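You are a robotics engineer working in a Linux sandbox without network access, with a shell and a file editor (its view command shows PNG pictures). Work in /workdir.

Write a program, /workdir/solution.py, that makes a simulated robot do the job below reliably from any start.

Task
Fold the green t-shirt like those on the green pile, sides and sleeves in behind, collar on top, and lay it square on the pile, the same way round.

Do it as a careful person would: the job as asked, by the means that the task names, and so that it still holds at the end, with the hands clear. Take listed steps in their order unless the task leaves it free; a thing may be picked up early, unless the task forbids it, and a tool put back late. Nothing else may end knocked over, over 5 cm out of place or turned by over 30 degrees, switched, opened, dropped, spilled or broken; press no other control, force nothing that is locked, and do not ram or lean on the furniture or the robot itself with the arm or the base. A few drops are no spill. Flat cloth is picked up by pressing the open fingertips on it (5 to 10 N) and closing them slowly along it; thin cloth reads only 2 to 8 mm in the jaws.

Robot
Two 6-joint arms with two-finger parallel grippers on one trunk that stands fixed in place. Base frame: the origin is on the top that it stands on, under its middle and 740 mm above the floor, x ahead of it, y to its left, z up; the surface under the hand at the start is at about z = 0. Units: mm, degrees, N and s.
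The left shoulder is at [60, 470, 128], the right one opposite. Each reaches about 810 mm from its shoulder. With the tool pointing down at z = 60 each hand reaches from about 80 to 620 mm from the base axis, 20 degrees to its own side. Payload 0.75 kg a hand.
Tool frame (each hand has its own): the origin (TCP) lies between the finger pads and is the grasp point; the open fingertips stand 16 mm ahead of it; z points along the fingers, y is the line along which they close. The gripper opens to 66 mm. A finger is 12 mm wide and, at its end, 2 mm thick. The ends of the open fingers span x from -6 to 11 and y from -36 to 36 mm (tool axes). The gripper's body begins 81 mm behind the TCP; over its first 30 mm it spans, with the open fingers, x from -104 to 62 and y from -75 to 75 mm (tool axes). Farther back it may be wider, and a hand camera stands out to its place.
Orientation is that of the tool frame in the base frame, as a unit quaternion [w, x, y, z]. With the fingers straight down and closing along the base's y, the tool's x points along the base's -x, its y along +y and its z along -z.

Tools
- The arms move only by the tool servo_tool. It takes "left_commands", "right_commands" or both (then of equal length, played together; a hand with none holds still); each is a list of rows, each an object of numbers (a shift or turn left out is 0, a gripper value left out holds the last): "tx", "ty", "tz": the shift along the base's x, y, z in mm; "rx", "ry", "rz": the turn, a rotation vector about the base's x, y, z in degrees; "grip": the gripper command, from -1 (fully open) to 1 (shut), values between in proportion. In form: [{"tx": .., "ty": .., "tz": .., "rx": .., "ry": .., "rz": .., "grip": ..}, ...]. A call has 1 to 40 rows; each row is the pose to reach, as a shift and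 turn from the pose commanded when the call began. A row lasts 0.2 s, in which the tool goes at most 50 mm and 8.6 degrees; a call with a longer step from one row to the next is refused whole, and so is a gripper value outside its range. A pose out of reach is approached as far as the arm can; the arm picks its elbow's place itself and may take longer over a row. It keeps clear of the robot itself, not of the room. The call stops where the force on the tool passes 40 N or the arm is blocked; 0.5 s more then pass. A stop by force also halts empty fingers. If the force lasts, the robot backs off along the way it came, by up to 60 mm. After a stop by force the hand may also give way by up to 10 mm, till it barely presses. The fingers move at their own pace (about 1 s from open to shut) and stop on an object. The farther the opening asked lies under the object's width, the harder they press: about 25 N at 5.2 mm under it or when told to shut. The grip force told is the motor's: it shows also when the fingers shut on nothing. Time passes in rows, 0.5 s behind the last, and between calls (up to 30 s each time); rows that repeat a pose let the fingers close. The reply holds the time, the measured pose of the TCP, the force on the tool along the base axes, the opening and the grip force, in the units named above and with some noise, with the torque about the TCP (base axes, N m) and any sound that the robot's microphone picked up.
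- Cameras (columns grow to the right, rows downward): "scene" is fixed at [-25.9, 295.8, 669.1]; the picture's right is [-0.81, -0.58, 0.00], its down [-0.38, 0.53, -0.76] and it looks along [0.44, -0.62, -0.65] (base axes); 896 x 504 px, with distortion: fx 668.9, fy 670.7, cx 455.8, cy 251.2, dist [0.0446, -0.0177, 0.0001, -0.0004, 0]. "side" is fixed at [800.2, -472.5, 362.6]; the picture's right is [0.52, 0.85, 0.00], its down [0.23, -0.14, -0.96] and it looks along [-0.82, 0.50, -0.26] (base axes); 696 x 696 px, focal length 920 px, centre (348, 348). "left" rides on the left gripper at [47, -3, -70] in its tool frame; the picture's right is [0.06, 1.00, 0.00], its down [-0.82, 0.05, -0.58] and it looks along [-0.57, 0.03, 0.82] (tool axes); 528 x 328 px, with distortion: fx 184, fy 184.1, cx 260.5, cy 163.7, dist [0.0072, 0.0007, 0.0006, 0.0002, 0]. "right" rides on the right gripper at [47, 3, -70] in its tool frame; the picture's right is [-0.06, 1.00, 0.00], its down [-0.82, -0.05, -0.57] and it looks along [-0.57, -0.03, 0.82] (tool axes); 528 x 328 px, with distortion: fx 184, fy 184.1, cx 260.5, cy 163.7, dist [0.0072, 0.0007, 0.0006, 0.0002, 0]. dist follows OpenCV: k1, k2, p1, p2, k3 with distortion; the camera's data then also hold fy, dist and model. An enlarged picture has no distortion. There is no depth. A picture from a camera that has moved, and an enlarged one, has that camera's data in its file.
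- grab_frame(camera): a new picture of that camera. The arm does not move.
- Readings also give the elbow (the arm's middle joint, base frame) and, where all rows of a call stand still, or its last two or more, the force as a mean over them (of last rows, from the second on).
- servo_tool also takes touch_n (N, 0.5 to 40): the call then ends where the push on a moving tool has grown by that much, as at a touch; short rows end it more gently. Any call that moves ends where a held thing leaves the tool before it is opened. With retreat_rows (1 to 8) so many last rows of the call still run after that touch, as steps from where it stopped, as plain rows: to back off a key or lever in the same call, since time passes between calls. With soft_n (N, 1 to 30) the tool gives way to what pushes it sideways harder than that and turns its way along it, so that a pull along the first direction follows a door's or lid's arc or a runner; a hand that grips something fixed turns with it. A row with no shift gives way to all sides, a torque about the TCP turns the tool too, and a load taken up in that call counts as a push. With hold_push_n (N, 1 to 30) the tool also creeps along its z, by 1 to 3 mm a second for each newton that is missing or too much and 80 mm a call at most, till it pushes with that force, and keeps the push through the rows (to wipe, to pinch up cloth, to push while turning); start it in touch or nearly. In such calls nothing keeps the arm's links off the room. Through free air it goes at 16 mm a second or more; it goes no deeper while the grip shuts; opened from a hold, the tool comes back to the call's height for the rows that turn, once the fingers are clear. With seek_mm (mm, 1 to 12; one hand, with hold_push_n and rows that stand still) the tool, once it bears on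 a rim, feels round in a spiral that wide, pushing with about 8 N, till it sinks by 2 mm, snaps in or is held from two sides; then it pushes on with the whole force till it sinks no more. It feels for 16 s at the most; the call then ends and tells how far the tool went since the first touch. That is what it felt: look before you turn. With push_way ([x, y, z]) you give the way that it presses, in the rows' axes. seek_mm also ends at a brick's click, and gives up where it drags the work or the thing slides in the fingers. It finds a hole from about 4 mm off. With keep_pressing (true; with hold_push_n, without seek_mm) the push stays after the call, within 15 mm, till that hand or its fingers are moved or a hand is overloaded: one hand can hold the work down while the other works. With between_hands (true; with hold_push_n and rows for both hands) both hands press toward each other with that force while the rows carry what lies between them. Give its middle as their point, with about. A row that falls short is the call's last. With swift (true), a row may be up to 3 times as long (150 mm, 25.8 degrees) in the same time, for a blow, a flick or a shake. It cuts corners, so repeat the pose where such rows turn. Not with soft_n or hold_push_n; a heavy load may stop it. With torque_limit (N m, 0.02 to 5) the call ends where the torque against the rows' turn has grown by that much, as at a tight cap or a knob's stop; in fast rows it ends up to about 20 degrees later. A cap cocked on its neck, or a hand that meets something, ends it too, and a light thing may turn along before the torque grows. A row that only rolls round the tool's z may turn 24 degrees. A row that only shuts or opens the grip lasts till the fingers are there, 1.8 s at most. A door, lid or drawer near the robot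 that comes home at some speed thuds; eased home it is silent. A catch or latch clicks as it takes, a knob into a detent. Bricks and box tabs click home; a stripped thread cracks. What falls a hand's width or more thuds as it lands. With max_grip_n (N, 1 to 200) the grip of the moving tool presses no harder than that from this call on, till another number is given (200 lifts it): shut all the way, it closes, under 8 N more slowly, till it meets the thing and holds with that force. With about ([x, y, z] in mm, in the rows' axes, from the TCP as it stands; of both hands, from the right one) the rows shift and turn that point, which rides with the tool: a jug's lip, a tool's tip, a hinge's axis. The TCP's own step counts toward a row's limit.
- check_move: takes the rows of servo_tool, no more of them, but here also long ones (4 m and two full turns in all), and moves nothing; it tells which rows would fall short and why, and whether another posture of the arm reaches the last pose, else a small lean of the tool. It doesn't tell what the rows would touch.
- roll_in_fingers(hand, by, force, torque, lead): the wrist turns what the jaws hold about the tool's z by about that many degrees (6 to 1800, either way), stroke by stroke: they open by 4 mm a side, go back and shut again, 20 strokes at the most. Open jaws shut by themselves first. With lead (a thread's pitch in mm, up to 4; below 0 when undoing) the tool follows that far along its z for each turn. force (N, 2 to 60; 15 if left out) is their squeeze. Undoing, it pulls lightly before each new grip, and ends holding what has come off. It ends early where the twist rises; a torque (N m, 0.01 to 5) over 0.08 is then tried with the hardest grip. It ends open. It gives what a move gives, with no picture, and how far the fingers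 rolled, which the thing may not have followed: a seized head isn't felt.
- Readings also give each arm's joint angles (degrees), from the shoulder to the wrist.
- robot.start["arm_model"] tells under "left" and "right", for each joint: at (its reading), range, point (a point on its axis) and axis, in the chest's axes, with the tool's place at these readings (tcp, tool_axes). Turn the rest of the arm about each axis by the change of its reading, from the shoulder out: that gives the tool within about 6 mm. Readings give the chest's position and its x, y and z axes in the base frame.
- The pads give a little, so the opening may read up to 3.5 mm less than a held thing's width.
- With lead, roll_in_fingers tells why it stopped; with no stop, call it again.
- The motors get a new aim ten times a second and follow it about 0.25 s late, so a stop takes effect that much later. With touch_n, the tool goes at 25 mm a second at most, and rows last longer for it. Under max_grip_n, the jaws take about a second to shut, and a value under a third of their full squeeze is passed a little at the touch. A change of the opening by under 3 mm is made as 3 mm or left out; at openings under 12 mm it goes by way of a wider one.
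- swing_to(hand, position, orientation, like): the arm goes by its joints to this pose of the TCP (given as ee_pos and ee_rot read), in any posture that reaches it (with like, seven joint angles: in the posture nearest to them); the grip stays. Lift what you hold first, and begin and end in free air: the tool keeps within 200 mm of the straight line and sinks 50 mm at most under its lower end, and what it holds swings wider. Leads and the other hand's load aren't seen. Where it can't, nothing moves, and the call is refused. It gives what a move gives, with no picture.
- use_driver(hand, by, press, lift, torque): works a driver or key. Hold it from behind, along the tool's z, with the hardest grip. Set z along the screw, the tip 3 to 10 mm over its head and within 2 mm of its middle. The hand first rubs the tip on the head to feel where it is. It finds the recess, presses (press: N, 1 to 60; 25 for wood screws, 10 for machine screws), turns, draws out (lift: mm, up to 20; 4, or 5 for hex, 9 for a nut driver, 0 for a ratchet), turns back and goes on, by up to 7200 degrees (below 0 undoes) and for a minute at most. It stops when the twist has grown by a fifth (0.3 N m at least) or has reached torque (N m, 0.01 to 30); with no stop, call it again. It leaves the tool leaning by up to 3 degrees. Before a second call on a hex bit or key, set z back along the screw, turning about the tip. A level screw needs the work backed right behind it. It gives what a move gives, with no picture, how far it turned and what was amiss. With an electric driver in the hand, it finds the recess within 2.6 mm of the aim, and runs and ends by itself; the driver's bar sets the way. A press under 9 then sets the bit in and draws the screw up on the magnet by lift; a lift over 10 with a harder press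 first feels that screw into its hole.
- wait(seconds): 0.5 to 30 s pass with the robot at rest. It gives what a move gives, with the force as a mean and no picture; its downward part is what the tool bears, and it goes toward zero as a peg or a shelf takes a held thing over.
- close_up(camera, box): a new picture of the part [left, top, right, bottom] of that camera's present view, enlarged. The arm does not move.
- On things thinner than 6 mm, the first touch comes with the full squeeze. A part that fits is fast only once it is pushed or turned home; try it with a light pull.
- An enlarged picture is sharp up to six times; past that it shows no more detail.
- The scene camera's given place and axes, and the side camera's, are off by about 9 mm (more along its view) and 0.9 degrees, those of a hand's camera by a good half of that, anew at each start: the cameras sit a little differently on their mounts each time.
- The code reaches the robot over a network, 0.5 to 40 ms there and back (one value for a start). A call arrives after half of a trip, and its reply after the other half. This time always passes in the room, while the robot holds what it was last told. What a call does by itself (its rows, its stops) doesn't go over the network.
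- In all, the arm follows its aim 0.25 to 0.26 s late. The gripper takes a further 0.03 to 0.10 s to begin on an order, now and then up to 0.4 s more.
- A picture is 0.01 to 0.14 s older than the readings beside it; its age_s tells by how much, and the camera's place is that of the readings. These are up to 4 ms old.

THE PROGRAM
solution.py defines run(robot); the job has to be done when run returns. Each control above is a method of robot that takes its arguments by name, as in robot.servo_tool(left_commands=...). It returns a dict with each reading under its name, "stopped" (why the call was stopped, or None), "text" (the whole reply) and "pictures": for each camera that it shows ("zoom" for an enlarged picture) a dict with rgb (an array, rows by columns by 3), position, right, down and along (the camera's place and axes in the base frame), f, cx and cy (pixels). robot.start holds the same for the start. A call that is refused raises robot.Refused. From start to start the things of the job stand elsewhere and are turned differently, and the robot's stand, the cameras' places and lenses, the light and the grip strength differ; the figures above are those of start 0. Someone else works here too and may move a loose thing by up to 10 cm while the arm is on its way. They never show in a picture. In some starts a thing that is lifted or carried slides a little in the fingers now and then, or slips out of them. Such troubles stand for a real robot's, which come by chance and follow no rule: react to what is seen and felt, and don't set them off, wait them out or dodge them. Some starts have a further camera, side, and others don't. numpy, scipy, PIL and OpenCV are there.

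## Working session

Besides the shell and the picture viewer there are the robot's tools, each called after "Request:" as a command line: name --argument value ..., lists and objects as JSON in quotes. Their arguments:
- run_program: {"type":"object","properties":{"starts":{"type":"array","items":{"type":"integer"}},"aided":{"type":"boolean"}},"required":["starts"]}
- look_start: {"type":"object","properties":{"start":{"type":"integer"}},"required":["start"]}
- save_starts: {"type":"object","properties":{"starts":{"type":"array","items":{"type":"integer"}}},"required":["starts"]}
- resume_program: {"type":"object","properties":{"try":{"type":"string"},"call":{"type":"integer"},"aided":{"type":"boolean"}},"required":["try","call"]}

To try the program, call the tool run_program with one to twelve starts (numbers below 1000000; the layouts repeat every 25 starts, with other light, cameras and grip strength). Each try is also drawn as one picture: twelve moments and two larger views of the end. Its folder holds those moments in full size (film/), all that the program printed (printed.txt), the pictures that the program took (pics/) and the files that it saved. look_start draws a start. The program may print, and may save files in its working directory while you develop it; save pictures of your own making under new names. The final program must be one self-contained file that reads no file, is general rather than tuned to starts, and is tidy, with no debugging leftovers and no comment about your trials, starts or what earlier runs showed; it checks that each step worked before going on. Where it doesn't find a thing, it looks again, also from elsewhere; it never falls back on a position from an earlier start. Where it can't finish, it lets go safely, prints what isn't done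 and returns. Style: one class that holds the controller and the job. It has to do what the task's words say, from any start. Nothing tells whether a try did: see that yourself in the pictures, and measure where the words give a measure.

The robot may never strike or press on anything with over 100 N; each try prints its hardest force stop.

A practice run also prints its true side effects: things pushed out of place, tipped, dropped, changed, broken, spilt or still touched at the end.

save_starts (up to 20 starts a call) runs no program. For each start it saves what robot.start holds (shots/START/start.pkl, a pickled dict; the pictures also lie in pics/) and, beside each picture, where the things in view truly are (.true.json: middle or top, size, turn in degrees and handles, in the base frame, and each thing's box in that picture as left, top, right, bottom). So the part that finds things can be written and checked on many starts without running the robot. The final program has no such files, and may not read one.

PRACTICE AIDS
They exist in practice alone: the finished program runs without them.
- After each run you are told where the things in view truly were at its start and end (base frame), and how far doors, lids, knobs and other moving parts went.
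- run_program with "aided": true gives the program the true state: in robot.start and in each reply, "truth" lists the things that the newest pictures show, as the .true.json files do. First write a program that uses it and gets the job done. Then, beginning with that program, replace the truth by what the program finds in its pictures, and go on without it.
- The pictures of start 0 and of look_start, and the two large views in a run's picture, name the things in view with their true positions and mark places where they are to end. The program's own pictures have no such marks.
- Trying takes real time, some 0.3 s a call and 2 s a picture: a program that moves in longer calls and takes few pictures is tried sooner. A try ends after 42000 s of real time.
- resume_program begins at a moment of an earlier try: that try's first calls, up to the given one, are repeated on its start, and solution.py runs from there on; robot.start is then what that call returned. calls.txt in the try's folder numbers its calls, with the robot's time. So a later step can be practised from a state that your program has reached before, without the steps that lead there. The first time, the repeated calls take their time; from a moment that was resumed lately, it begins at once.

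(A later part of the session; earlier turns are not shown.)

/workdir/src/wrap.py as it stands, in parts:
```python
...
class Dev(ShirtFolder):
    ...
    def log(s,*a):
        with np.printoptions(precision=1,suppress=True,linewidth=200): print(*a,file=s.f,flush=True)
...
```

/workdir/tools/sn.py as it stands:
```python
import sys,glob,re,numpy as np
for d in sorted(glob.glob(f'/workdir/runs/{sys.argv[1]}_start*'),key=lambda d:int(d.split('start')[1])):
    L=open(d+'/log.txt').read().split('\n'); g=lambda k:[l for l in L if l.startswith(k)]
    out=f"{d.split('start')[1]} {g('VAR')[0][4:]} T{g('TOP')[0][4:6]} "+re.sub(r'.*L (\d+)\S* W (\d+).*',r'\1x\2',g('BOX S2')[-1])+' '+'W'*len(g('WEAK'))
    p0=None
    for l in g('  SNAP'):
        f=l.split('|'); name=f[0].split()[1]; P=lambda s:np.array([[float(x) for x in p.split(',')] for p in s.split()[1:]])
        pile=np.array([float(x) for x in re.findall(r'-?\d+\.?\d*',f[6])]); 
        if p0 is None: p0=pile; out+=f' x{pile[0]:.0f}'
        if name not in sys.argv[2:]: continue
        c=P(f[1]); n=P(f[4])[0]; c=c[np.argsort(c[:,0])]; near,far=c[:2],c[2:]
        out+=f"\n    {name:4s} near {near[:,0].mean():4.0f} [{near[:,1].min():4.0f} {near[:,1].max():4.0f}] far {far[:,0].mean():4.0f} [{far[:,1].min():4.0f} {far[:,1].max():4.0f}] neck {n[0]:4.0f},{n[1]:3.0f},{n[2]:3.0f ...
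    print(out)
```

View /workdir/view/o.jpg

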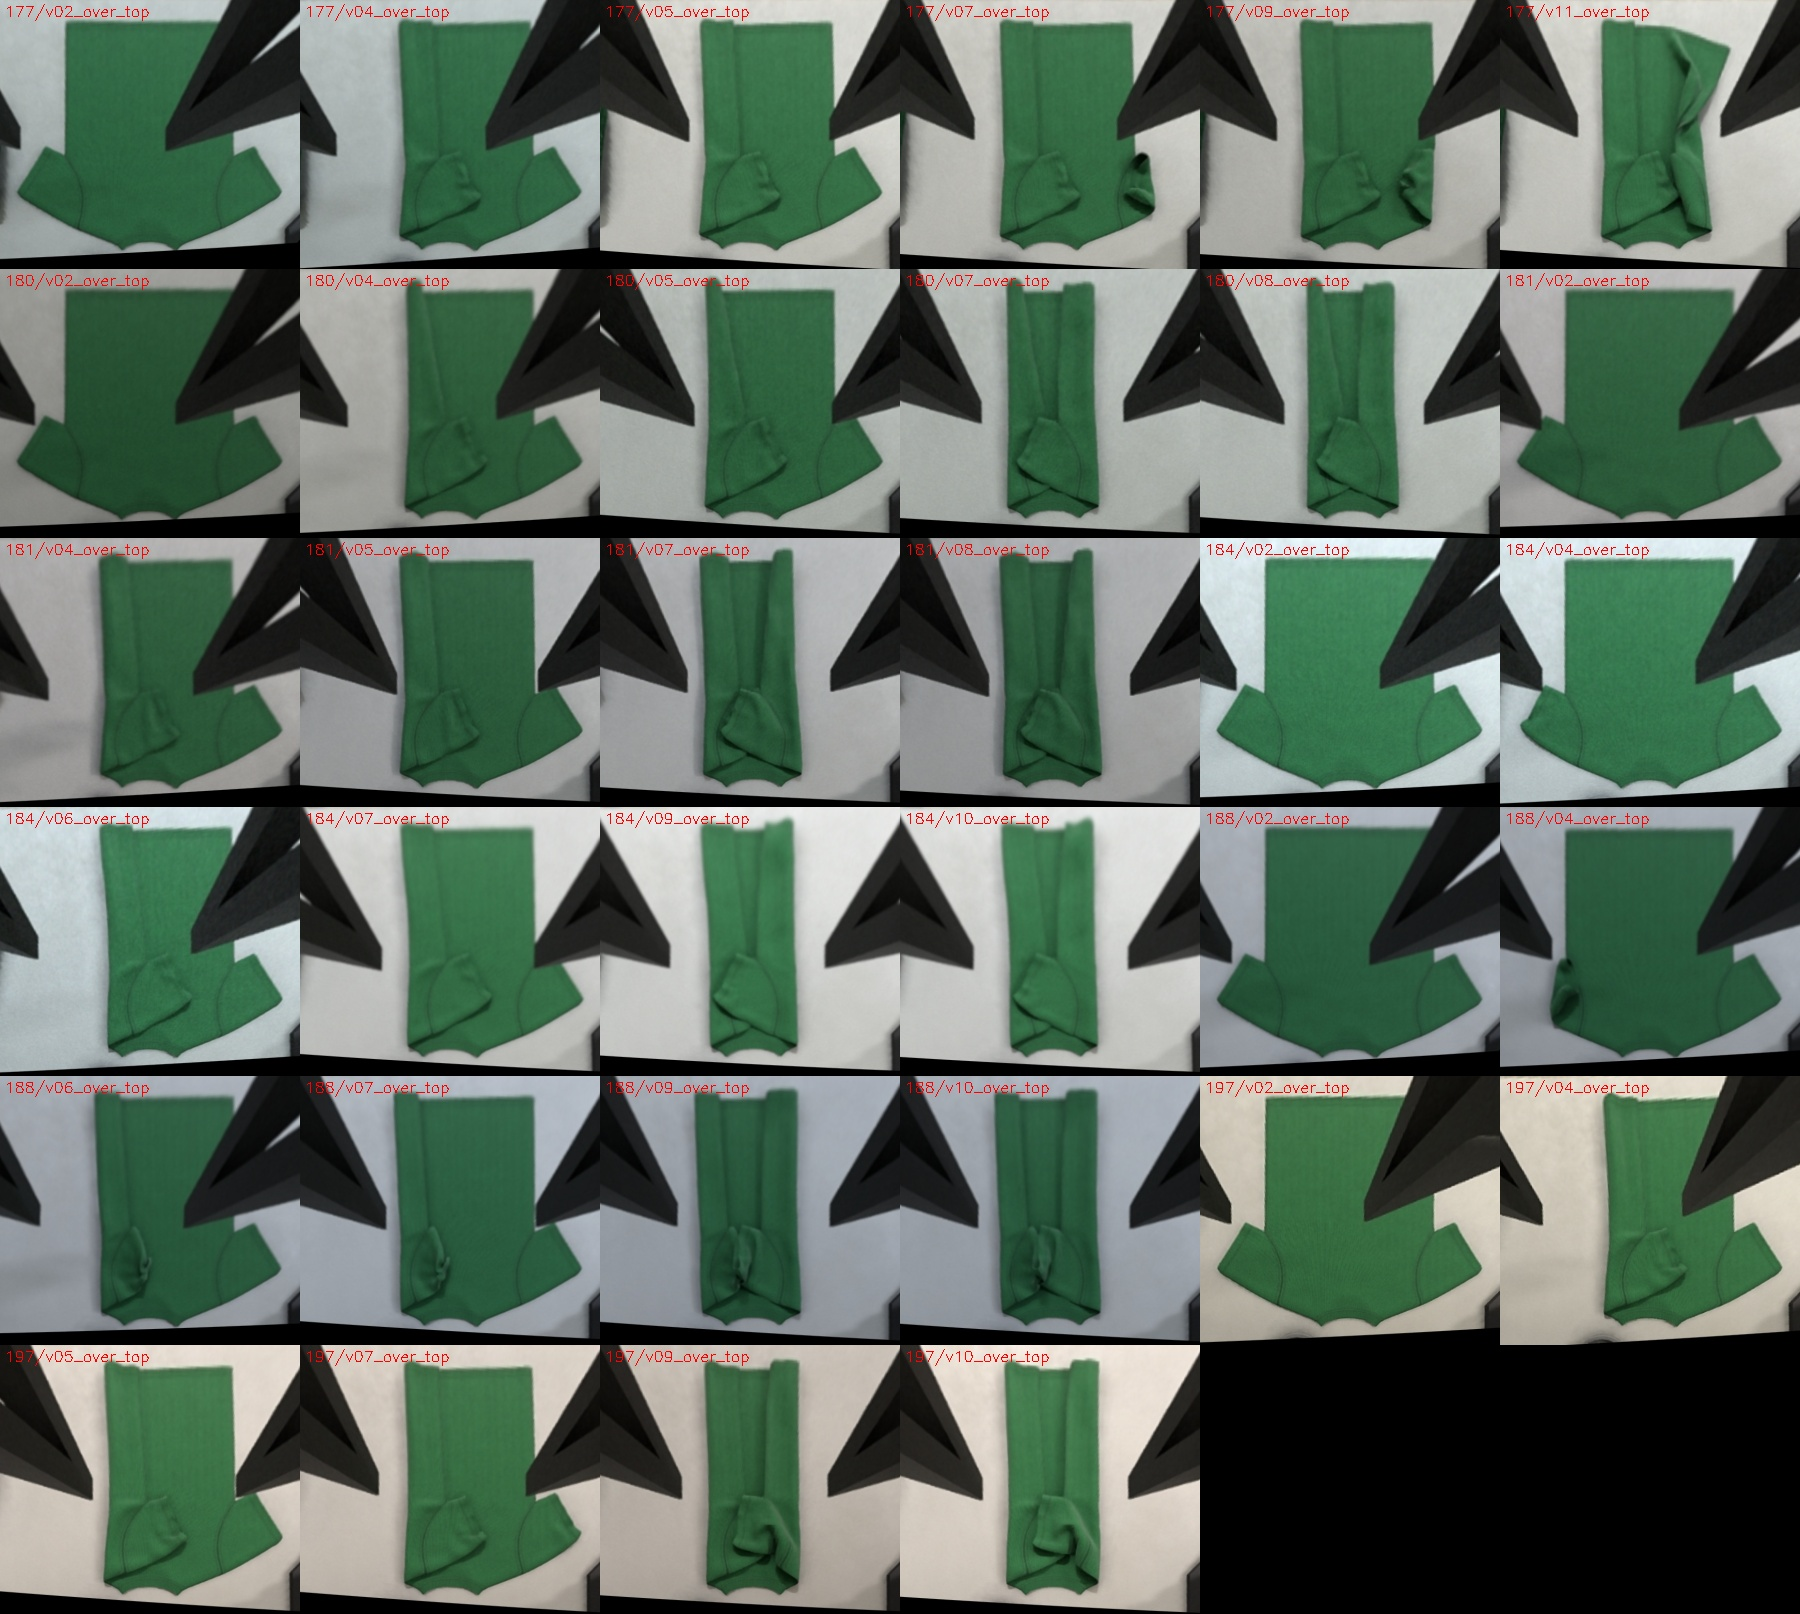

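View /workdir/view/m.jpg

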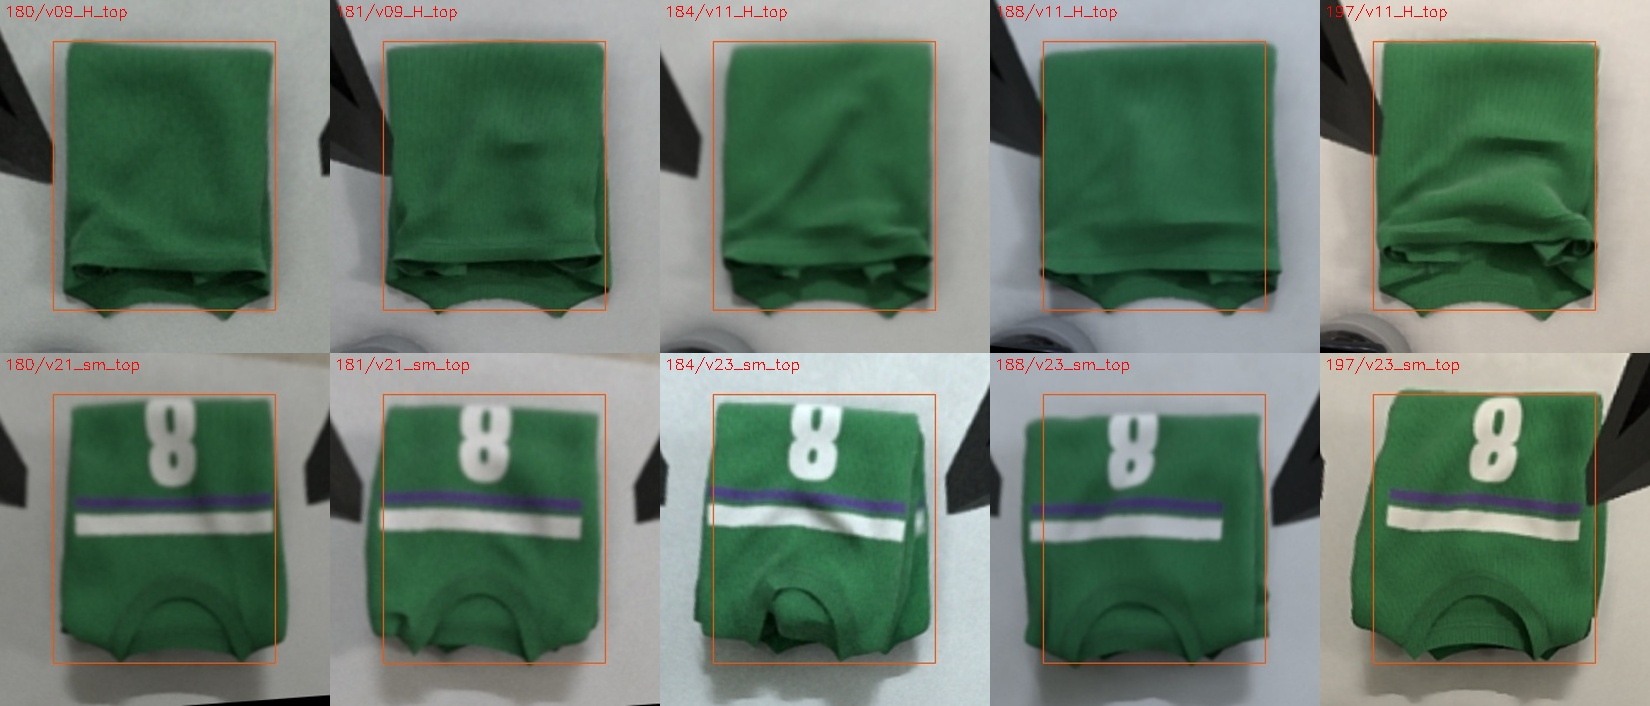

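```bash
cd /workdir && sed -i "s/^    out=f\"{d.split/    if not g('BOX S2'): continue\n&/" tools/sn.py && python3 tools/sn.py 022 laid on sm1 sm2; grep -A32 "BOX S2" runs/022_start184/log.txt | cut -c1-260; ls runs/022_start184
```

```text
180 left slow T41 226x173  x376
    laid near  -87 [ -28   79] far  104 [ -84   82] neck  -82, -6, 84 top 96 moved 0 hands -54,58,68 -57,-55,61
    on   near  -88 [ -84   86] far  104 [ -83   84] neck  -93, -2, 62 top 80 moved 0
    sm1  near  -94 [ -94   95] far  102 [ -83   82] neck -106,-10, 43 top 78 moved 0
    sm2  near  -95 [ -94   95] far  102 [ -83   80] neck -106, -9, 43 top 77 moved 0
181 right slow T41 228x181  x371
    laid near  -78 [ -67   66] far  101 [ -86   91] neck  -88, 16, 63 top 88 moved 0 hands -54,66,69 -60,-57,60
    on   near  -86 [ -72   85] far  102 [ -87   91] neck  -90, 13, 57 top 84 moved 0
    sm1  near  -94 [ -73  102] far   98 [ -88   90] neck -101, 22, 43 top 80 moved 0
    sm2  near  -93 [ -77  102] far   99 [ -86   92] neck -101, 22, 44 top 77 moved 0
184 left mid T41 228x173  x257
    laid near  -66 [ -66   81] far  104 [ -75   93] neck  -70, 17, 86 top 10 moved 0 hands -52,61,76 -60,-54,74
    on   near  -89 [ -58  103] far  104 [ -75   93] neck  -78, 21, 64 top 91 moved 0
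    sm1  near  -92 [ -48  120] far  100 [ -74   94] neck  -91, 39, 57 top 77 moved 0
    sm2  near  -92 [ -48  119] far  100 [ -74   94] neck  -92, 39, 57 top 77 moved 0
188 left early T39 224x197  x272
    laid near  -78 [ -81   92] far   99 [ -91  110] neck  -71, 16, 69 top 10 moved 0 hands -57,75,71 -61,-65,69
    on   near  -90 [ -91  102] far   99 [ -91  110] neck  -79, 14, 49 top 83 moved 0
    sm1  near  -89 [ -97  108] far   96 [ -87  110] neck  -99, 18, 47 top 78 moved 0
    sm2  near  -89 [ -97  109] far   96 [ -87  110] neck  -99, 18, 47 top 77 moved 0
197 right mid T39 232x185  x352
    laid near  -92 [ -61   59] far  117 [ -94   82] neck  -91,  9, 43 top 84 moved 1 hands -59,70,64 -60,-63,60
    on   near  -71 [ -87   95] far  118 [ -94   82] neck  -91,  9, 43 top 83 moved 1
    sm1  near  -83 [ -77  114] far  117 [ -94   81] neck  -93, 13, 43 top 79 moved 0
    sm2  near  -83 [ -77  114] far  118 [ -95   80] neck  -93, 13, 43 top 78 moved 0
BOX S2 [ 260.5 -134. ] 1.0 L 228.0 W 173.0 fill 0.943 collar 10.2 top 41.0
  TRUTH S2 [[346.0, -157.0, 8.0], [349.0, -100.0, 15.0], [279.0, -198.0, 11.0], [276.0, -59.0, 11.0]] [364.0, -131.0, 2.0] 35.0
t=184.8 n=9 r want [ 322.1 -223.4   58.     1.     0.     0. ] err [-2.4  5.1  5.7  0.3  0.1  0.9] F [0.1, 0.8, 1.9] w 66.0 0.1 j [ 3 61 48] 
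t=184.8 n=9 l want [319.1 -48.5  58.    1.    0.    0. ] err [-0.3  0.9 -2.3  0.3 -0.4  0.5] F [-4.6, 9.1, -1.8] w 66.0 0.0 j [ 0 96 62] 
t=187.0 n=3 l want [325.3 -60.8  33.    1.    0.1  -5.6] err [-4.6 -2.4 -6.4 -0.2  0.1  0.1] F [4.8, -8.7, 0.3] w 62.0 0.0 j [ 2 82 61] 
t=187.0 n=3 r want [ 328.  -214.9   33.     1.    -0.1    5.6] err [ 0.4  0.6  0.8 -0.3 -0.1 -0.1] F [-0.1, 0.5, 2.0] w 62.0 0.1 j [ 8 53 43] 
t=187.9 n=2 l want [325.3 -60.8   7.    1.    0.1  -5.6] err [-0.4 -1.   4.7 -0.2  0.1 -0.7] F [2.3, -4.8, 1.1] w 62.0 0.1 j [ 3 79 60] 
t=187.9 n=2 r want [ 328.  -214.9    7.     1.    -0.1    5.6] err [-0.3 -0.6  0.1 -0.  -0.1  0.1] F [-0.6, 0.9, 2.6] w 62.0 0.2 j [ 8 48 42] 
t=191.4 n=15 l want [325.8 -88.9   8.7   1.    0.4 -24.8] err [ 0.7 -3.8 -2.2 -0.1  0.3 -1.6] F [1.2, -2.9, 8.2] w 7.8 21.2 j [16 49 50] 
t=191.4 n=15 r want [ 327.5 -186.8    8.7    1.    -0.4   24.8] err [ 3.7 -1.8 -5.2 -0.3  0.6  0.3] F [1.5, -1.9, 7.5] w 8.5 15.1 j [39 36 12] 
t=192.6 n=3 l want [320.7 -83.8  45.  -19.    0.5 -30. ] err [ -3.3  -2.2 -12.5  -0.2  -1.3  -0.1] F [4.1, -8.0, -1.6] w 7.3 19.9 j [22 47 26] 
t=192.6 n=3 r want [ 322.6 -192.1   45.    21.    -0.5   30. ] err [-1.9  1.6 -2.8 -0.6 -0.8 -0.4] F [3.9, 4.4, -1.4] w 7.7 13.1 j [ 42  41 -10] 
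t=197.3 n=21 l want [373.5 220.3 253.  -81.   11.3 -71.1] err [-0.4 -4.8  2.4 -0.6 -3.3 -0.5] F [1.4, -2.8, -0.3] w 7.2 20.0 j [  78   70 -108] 
t=197.3 n=21 r want [390.5 113.3 253.   99.  -11.3  71.1] err [-0.9 -1.6 -8.4 -0.9 -0.7 -0.7] F [-5.8, -4.7, -0.9] w 7.5 12.2 j [ 72  54 -74] 
  SNAP hang | corners 112,93,114 120,-86,181 144,-69,160 140,92,113 | own 122,-16,257 112,26,273 117,-61,201 125,69,209 | mid 128,6,175 | neck 169,-1,264 | top 292.0 | pile [257.0, 148.0] 9.0 | hands 125,49,255 125,-57,245
t=201.1 n=15 l want [ 191.9  203.7   63.  -153.     5.2  -32.6] err [ 4.4 -3.7 12.8  0.4 -1.3  0.5] F [1.0, -6.6, 2.5] w 7.6 21.0 j [  32   32 -128] 
t=201.1 n=15 r want [211.   82.8  71.  171.   -5.2  32.6] err [-4.9  2.5  3.2  0.1 -0.9 -0.2] F [-0.5, 7.3, 1.5] w 7.8 13.6 j [  27   42 -111] 
  SNAP laid | corners -63,81,108 -70,-66,97 105,-75,56 103,93,54 | own -77,-16,73 -84,44,68 -20,-51,51 -7,73,62 | mid 13,9,60 | neck -70,17,86 | top 108.0 | pile [257.0, 148.0] 9.0 | hands -52,61,76 -60,-54,74
t=203.5 n=8 l want [ 182.5  263.   133.  -153.    -4.5  -16.2] err [ 0.2  2.   4.2 -0.5 -1.7  2.1] F [-1.7, 2.4, -1.8] w 36.1 0.0 j [  15   70 -115] 
t=203.5 n=8 r want [220.4  23.6 141.  171.   -5.2  32.6] err [ -2.4  -4.9 -16.8   0.2  -1.4  -2.7] F [0.0, 0.0, -2.9] w 35.5 0.1 j [  26   49 -113] 
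  SNAP on | corners -81,103,53 -97,-58,56 105,-75,54 103,93,53 | own -71,6,51 -87,49,43 -22,-49,51 -6,75,61 | mid 11,11,56 | neck -78,21,64 | top 91.0 | pile [257.0, 148.0] 9.0 | hands -55,127,137 -59,-122,124
t=206.2 n=10 l want [182.6 236.5 147.  -81.   -2.4 -19.5] err [ 0.5  1.7 -3.9  0.1 -0.2  1.4] F [0.6, 0.9, -1.8] w 24.1 0.1 j [ 15  65 -38] 
t=206.2 n=10 r want [213.9  38.9 154.   99.   -5.5  34.6] err [ 6.2 -1.   3.9 -0.6  2.3 -2.1] F [-0.1, -1.9, -0.6] w 23.5 0.1 j [ 22  50 -36] 
t=207.3 n=3 l want [190.8 185.1  97.  -81.    5.5 -34.6] err [ 3.  -2.7  9.   0.2  1.1 -0.8] F [0.6, -0.7, 2.1] w 24.1 0.0 j [ 28  31 -48] 
t=207.3 n=3 r want [205.8  90.3 104.   99.   -5.5  34.6] err [ 0.2 -2.4  5.2 -0.6  0.2  0.4] F [-2.1, -5.5, -0.8] w 23.5 0.1 j [ 27  43 -37] 
t=208.8 n=5 l want [190.8 185.1  57.  -81.    5.5 -34.6] err [-0.8 -2.4  2.5 -0.5 -0.2 -0.5] F [0.4, -1.1, 4.0] w 24.2 0.0 j [ 42  23 -65] 
t=208.8 n=5 r want [205.8  90.3  64.   99.   -5.5  34.6] err [0.5 3.8 8.6 0.4 0.1 0.9] F [-0.4, 1.2, 2.4] w 23.5 0.1 j [ 30  38 -42] 
t=210.1 n=4 l want [186.7 210.8  57.  -81.    5.5 -34.6] err [-0.8 -3.  -0.3  0.   0.1 -0.3] F [0.6, -5.7, 3.4] w 24.1 0.0 j [ 44  24 -68] 
t=210.1 n=4 r want [209.9  64.6  64.   99.   -5.5  34.6] err [ -6.7   0.6 -12.7   0.3  -0.5  -1.2] F [1.8, 5.2, 0.1] w 23.5 0.0 j [ 32  36 -46] 
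t=211.3 n=3 l want [185.8 216.7 142.  -81.    0.1 -23.8] err [ -2.3   6.  -11.4   0.2  -1.    1.3] F [0.9, -0.3, -3.0] w 24.1 0.1 j [ 17  56 -39] 
t=211.3 n=3 r want [210.8  58.7 149.   99.   -5.5  34.6] err [-0.3 -1.  -6.3  0.  -0.3 -0.8] F [0.2, 0.1, -2.0] w 23.5 0.1 j [ 26  48 -38] 
  SNAP sm1 | corners -79,120,43 -106,-48,49 95,-74,61 104,94,53 | own -81,17,51 -90,69,44 -30,-38,51 -5,87,59 | mid 6,20,54 | neck -91,39,57 | top 77.0 | pile [257.0, 148.0] 9.0 | hands -61,85,131 -60,-82,143
t=212.6 n=4 l want [324.9 259.  147.  -81.    5.5 -34.6] err [-0.5  1.   1.9  0.3 -0.1  0.1] F [-3.8, 0.2, -1.2] w 24.1 0.0 j [ 37  58 -81] 
calls.txt
film
film.png
log.txt
pics
printed.txt
solution.py
v01_pile_top.jpg
v02_over_top.jpg
v03_L_top.jpg
v04_over_top.jpg
v05_L_top.jpg
v06_over_top.jpg
v07_over_top.jpg
v08_R_top.jpg
v09_over_top.jpg
v10_over_top.jpg
v11_H_top.jpg
v12_S_top.jpg
v13_pile_top.jpg
v14_pile_top.jpg
v15_S2_top.jpg
v16_hang_scene.jpg
v17_laid_scene.jpg
v18_on_scene.jpg
v19_on_side.jpg
v20_sm1_scene.jpg
v21_sm1_side.jpg
v22_sm2_scene.jpg
v23_sm_top.jpg
v24_sm_side.jpg
v25_end_top.jpg
views.pkl
```

```bash
cd /workdir && cat > tools/st.py <<'E'
import sys,glob,re,numpy as np
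np.set_printoptions(precision=0,suppress=True,linewidth=220)
R=[]
for run in sys.argv[1:]:
  for d in sorted(glob.glob(f'/workdir/runs/{run}_start*')):
    L=open(d+'/log.txt').read().split('\n')
    S={l.split()[1]:k for k,l in enumerate(L) if l.startswith('  SNAP')}
    if 'sm1' not in S: continue
    def sn(n):
        f=L[S[n]].split('|'); P=lambda s:np.array([[float(x) for x in p.split(',')] for p in s.split()[1:]])
        c=P(f[1]); c=c[np.argsort(c[:,0])]; return np.sort(c[:2,1]),P(f[4])[0],P(f[3])[0],float(re.findall(r'-?\d+\.?\d*',f[6])[0]),np.sort(c[2:,1])
    H={h:np.array([m.group(1).split()+m.group(2).split()+m.group(3).split(',') for l in L[S['on']:S['sm1']] for m in [re.match(r't=\S+ n=\d+ %s want \[(.*?)\] err \[(.*?)\] F \[(.*?)\]'%h,l)] if m],float) for h in 'lr'}
    z={h:H[h][2:4,2]+H[h][2:4,8] for h in 'lr'}; fz={h:H[h][2:4,14]-H[h][1,14] for h in 'lr'}
    a,b=sn('on'),sn('sm1')
    R.append((a[3],f"{d[14:]} x{a[3]:.0f} zl {z['l']} zr {z['r']} fl {fz['l']} fr {fz['r']} near {a[0]} -> {b[0]} far {b[4]} mid {a[2][1]:.0f}->{b[2][1]:.0f} neck {a[1]} -> {b[1]}"))
for r in sorted(R): print(r[1])
E
python3 tools/st.py 020 021 022
```

```text
020_start102 x251 zl [59. 55.] zr [73. 54.] fl [ 0. -1.] fr [3. 0.] near [-116.   90.] -> [-118.  101.] far [-96.  93.] mid -2->-2 neck [-82.  14.  67.] -> [-95.  16.  61.]
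020_start121 x256 zl [61. 59.] zr [74. 52.] fl [-0. -1.] fr [ 2. -2.] near [-92.  84.] -> [-86. 103.] far [-94.  83.] mid -1->7 neck [-94.  13.  59.] -> [-105.   23.   44.]
022_start184 x257 zl [60. 57.] zr [73. 51.] fl [2. 1.] fr [3. 1.] near [-58. 103.] -> [-48. 120.] far [-74.  94.] mid 11->20 neck [-78.  21.  64.] -> [-91.  39.  57.]
020_start109 x262 zl [59. 56.] zr [69. 53.] fl [10.  7.] fr [2. 2.] near [-93.  75.] -> [-97.  92.] far [-99.  79.] mid -7->-5 neck [-76.   2.  71.] -> [-98.  10.  46.]
020_start113 x271 zl [58. 56.] zr [70. 56.] fl [3. 3.] fr [4. 3.] near [-77.  87.] -> [-87. 103.] far [-101.   87.] mid 0->-1 neck [-92.  13.  69.] -> [-108.   13.   48.]
020_start115 x272 zl [57. 56.] zr [69. 57.] fl [4. 3.] fr [3. 3.] near [-94.  83.] -> [-105.   91.] far [-100.   76.] mid -8->-10 neck [-89.   6.  59.] -> [-102.   -3.   43.]
022_start188 x272 zl [57. 56.] zr [69. 54.] fl [3. 1.] fr [4. 2.] near [-91. 102.] -> [-97. 108.] far [-87. 110.] mid 8->11 neck [-79.  14.  49.] -> [-99.  18.  47.]
020_start114 x316 zl [58. 54.] zr [70. 62.] fl [1. 1.] fr [2. 4.] near [-104.   81.] -> [-109.   82.] far [-97.  91.] mid -5->-8 neck [-88.   0.  48.] -> [-103.  -22.   46.]
020_start111 x317 zl [60. 57.] zr [73. 57.] fl [-1. -3.] fr [3. 1.] near [-96.  83.] -> [-99.  96.] far [-90.  97.] mid 2->3 neck [-76.  20.  47.] -> [-101.    0.   43.]
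020_start120 x320 zl [59. 56.] zr [73. 56.] fl [ 2. -1.] fr [2. 1.] near [-85.  73.] -> [-97.  91.] far [-80.  85.] mid -0->-1 neck [-65.  14.  57.] -> [-91.  -3.  43.]
022_start197 x352 zl [57. 55.] zr [68. 56.] fl [ 0. -1.] fr [1. 2.] near [-87.  95.] -> [-77. 114.] far [-94.  81.] mid 3->4 neck [-91.   9.  43.] -> [-93.  13.  43.]
020_start103 x358 zl [59. 56.] zr [72. 52.] fl [2. 2.] fr [2. 2.] near [-89.  78.] -> [-90.  96.] far [-89.  88.] mid 0->1 neck [-84.  -4.  79.] -> [-103.    6.   47.]
022_start181 x371 zl [61. 59.] zr [70. 57.] fl [2. 4.] fr [1. 1.] near [-72.  85.] -> [-73. 102.] far [-88.  90.] mid 7->9 neck [-90.  13.  57.] -> [-101.   22.   43.]
022_start180 x376 zl [59. 57.] zr [71. 58.] fl [0. 1.] fr [3. 4.] near [-84.  86.] -> [-94.  95.] far [-83.  82.] mid -1->-2 neck [-93.  -2.  62.] -> [-106.  -10.   43.]
021_start174 x379 zl [60. 56.] zr [71. 59.] fl [ 1. -0.] fr [3. 4.] near [-85.  90.] -> [-93.  92.] far [-81. 108.] mid 7->4 neck [-66.  18.  48.] -> [-96.  -2.  43.]
020_start100 x380 zl [58. 54.] zr [69. 56.] fl [1. 0.] fr [1. 2.] near [-87.  78.] -> [-100.   80.] far [-82.  96.] mid 2->2 neck [-62.   5.  71.] -> [-93. -12.  53.]
021_start150 x381 zl [58. 56.] zr [70. 57.] fl [ 1. -0.] fr [3. 2.] near [-75.  94.] -> [-88.  98.] far [-81. 106.] mid 10->9 neck [-61.  11.  60.] -> [-92.   1.  46.]
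021_start125 x383 zl [61. 58.] zr [73. 54.] fl [ 1. -2.] fr [3. 0.] near [-96.  80.] -> [-98.  99.] far [-92.  87.] mid 1->2 neck [-94.   4.  43.] -> [-95.   3.  43.]
021_start149 x383 zl [59. 58.] zr [71. 57.] fl [7. 6.] fr [2. 3.] near [-102.   99.] -> [-100.  101.] far [-104.   92.] mid -2->-3 neck [-55.  14.  49.] -> [-97.   6.  43.]
021_start135 x401 zl [63. 57.] zr [74. 56.] fl [ 0. -2.] fr [4. 2.] near [-79.  88.] -> [-85.  95.] far [-83.  95.] mid 7->7 neck [-79.  13.  72.] -> [-94.   5.  45.]
021_start160 x402 zl [61. 55.] zr [72. 58.] fl [-1. -2.] fr [2. 1.] near [-81.  96.] -> [-88.  99.] far [-92.  93.] mid 2->1 neck [-81.  17.  47.] -> [-100.   -5.   43.]
021_start162 x404 zl [57. 55.] zr [69. 53.] fl [2. 1.] fr [3. 3.] near [-80.  94.] -> [-88.  99.] far [-96.  91.] mid 1->1 neck [-64.  14.  52.] -> [-97.   6.  46.]
021_start137 x405 zl [60. 56.] zr [72. 52.] fl [2. 0.] fr [4. 1.] near [-72.  85.] -> [-77. 103.] far [-101.   74.] mid -2->-0 neck [-69.  -1.  76.] -> [-98.  14.  51.]
020_start112 x409 zl [57. 56.] zr [69. 49.] fl [3. 2.] fr [4. 1.] near [-89. 100.] -> [-94. 104.] far [-80. 104.] mid 11->13 neck [-72.  34.  48.] -> [-83.  28.  48.]
021_start168 x414 zl [58. 55.] zr [72. 55.] fl [1. 0.] fr [3. 1.] near [-96.  82.] -> [-90.  88.] far [-86.  92.] mid -2->-2 neck [-76.   9.  61.] -> [-97.  -5.  43.]
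021_start141 x417 zl [60. 56.] zr [72. 51.] fl [2. 3.] fr [3. 1.] near [-94.  72.] -> [-100.   93.] far [-94.  83.] mid -3->-1 neck [-77.  18.  54.] -> [-99.   6.  45.]
021_start143 x417 zl [58. 56.] zr [70. 53.] fl [4. 5.] fr [3. 4.] near [-94.  78.] -> [-97.  88.] far [-83.  95.] mid 4->4 neck [-78.  19.  49.] -> [-100.    5.   43.]
020_start118 x422 zl [58. 57.] zr [65. 56.] fl [6. 7.] fr [4. 5.] near [-104.   85.] -> [-105.  101.] far [-87. 102.] mid 6->6 neck [-53.   2.  52.] -> [-68.   1.  62.]
021_start166 x427 zl [60. 58.] zr [68. 56.] fl [5. 5.] fr [2. 1.] near [-81.  76.] -> [-88.  85.] far [-87.  80.] mid -1->-2 neck [-90.  11.  64.] -> [-95.  -0.  43.]
```

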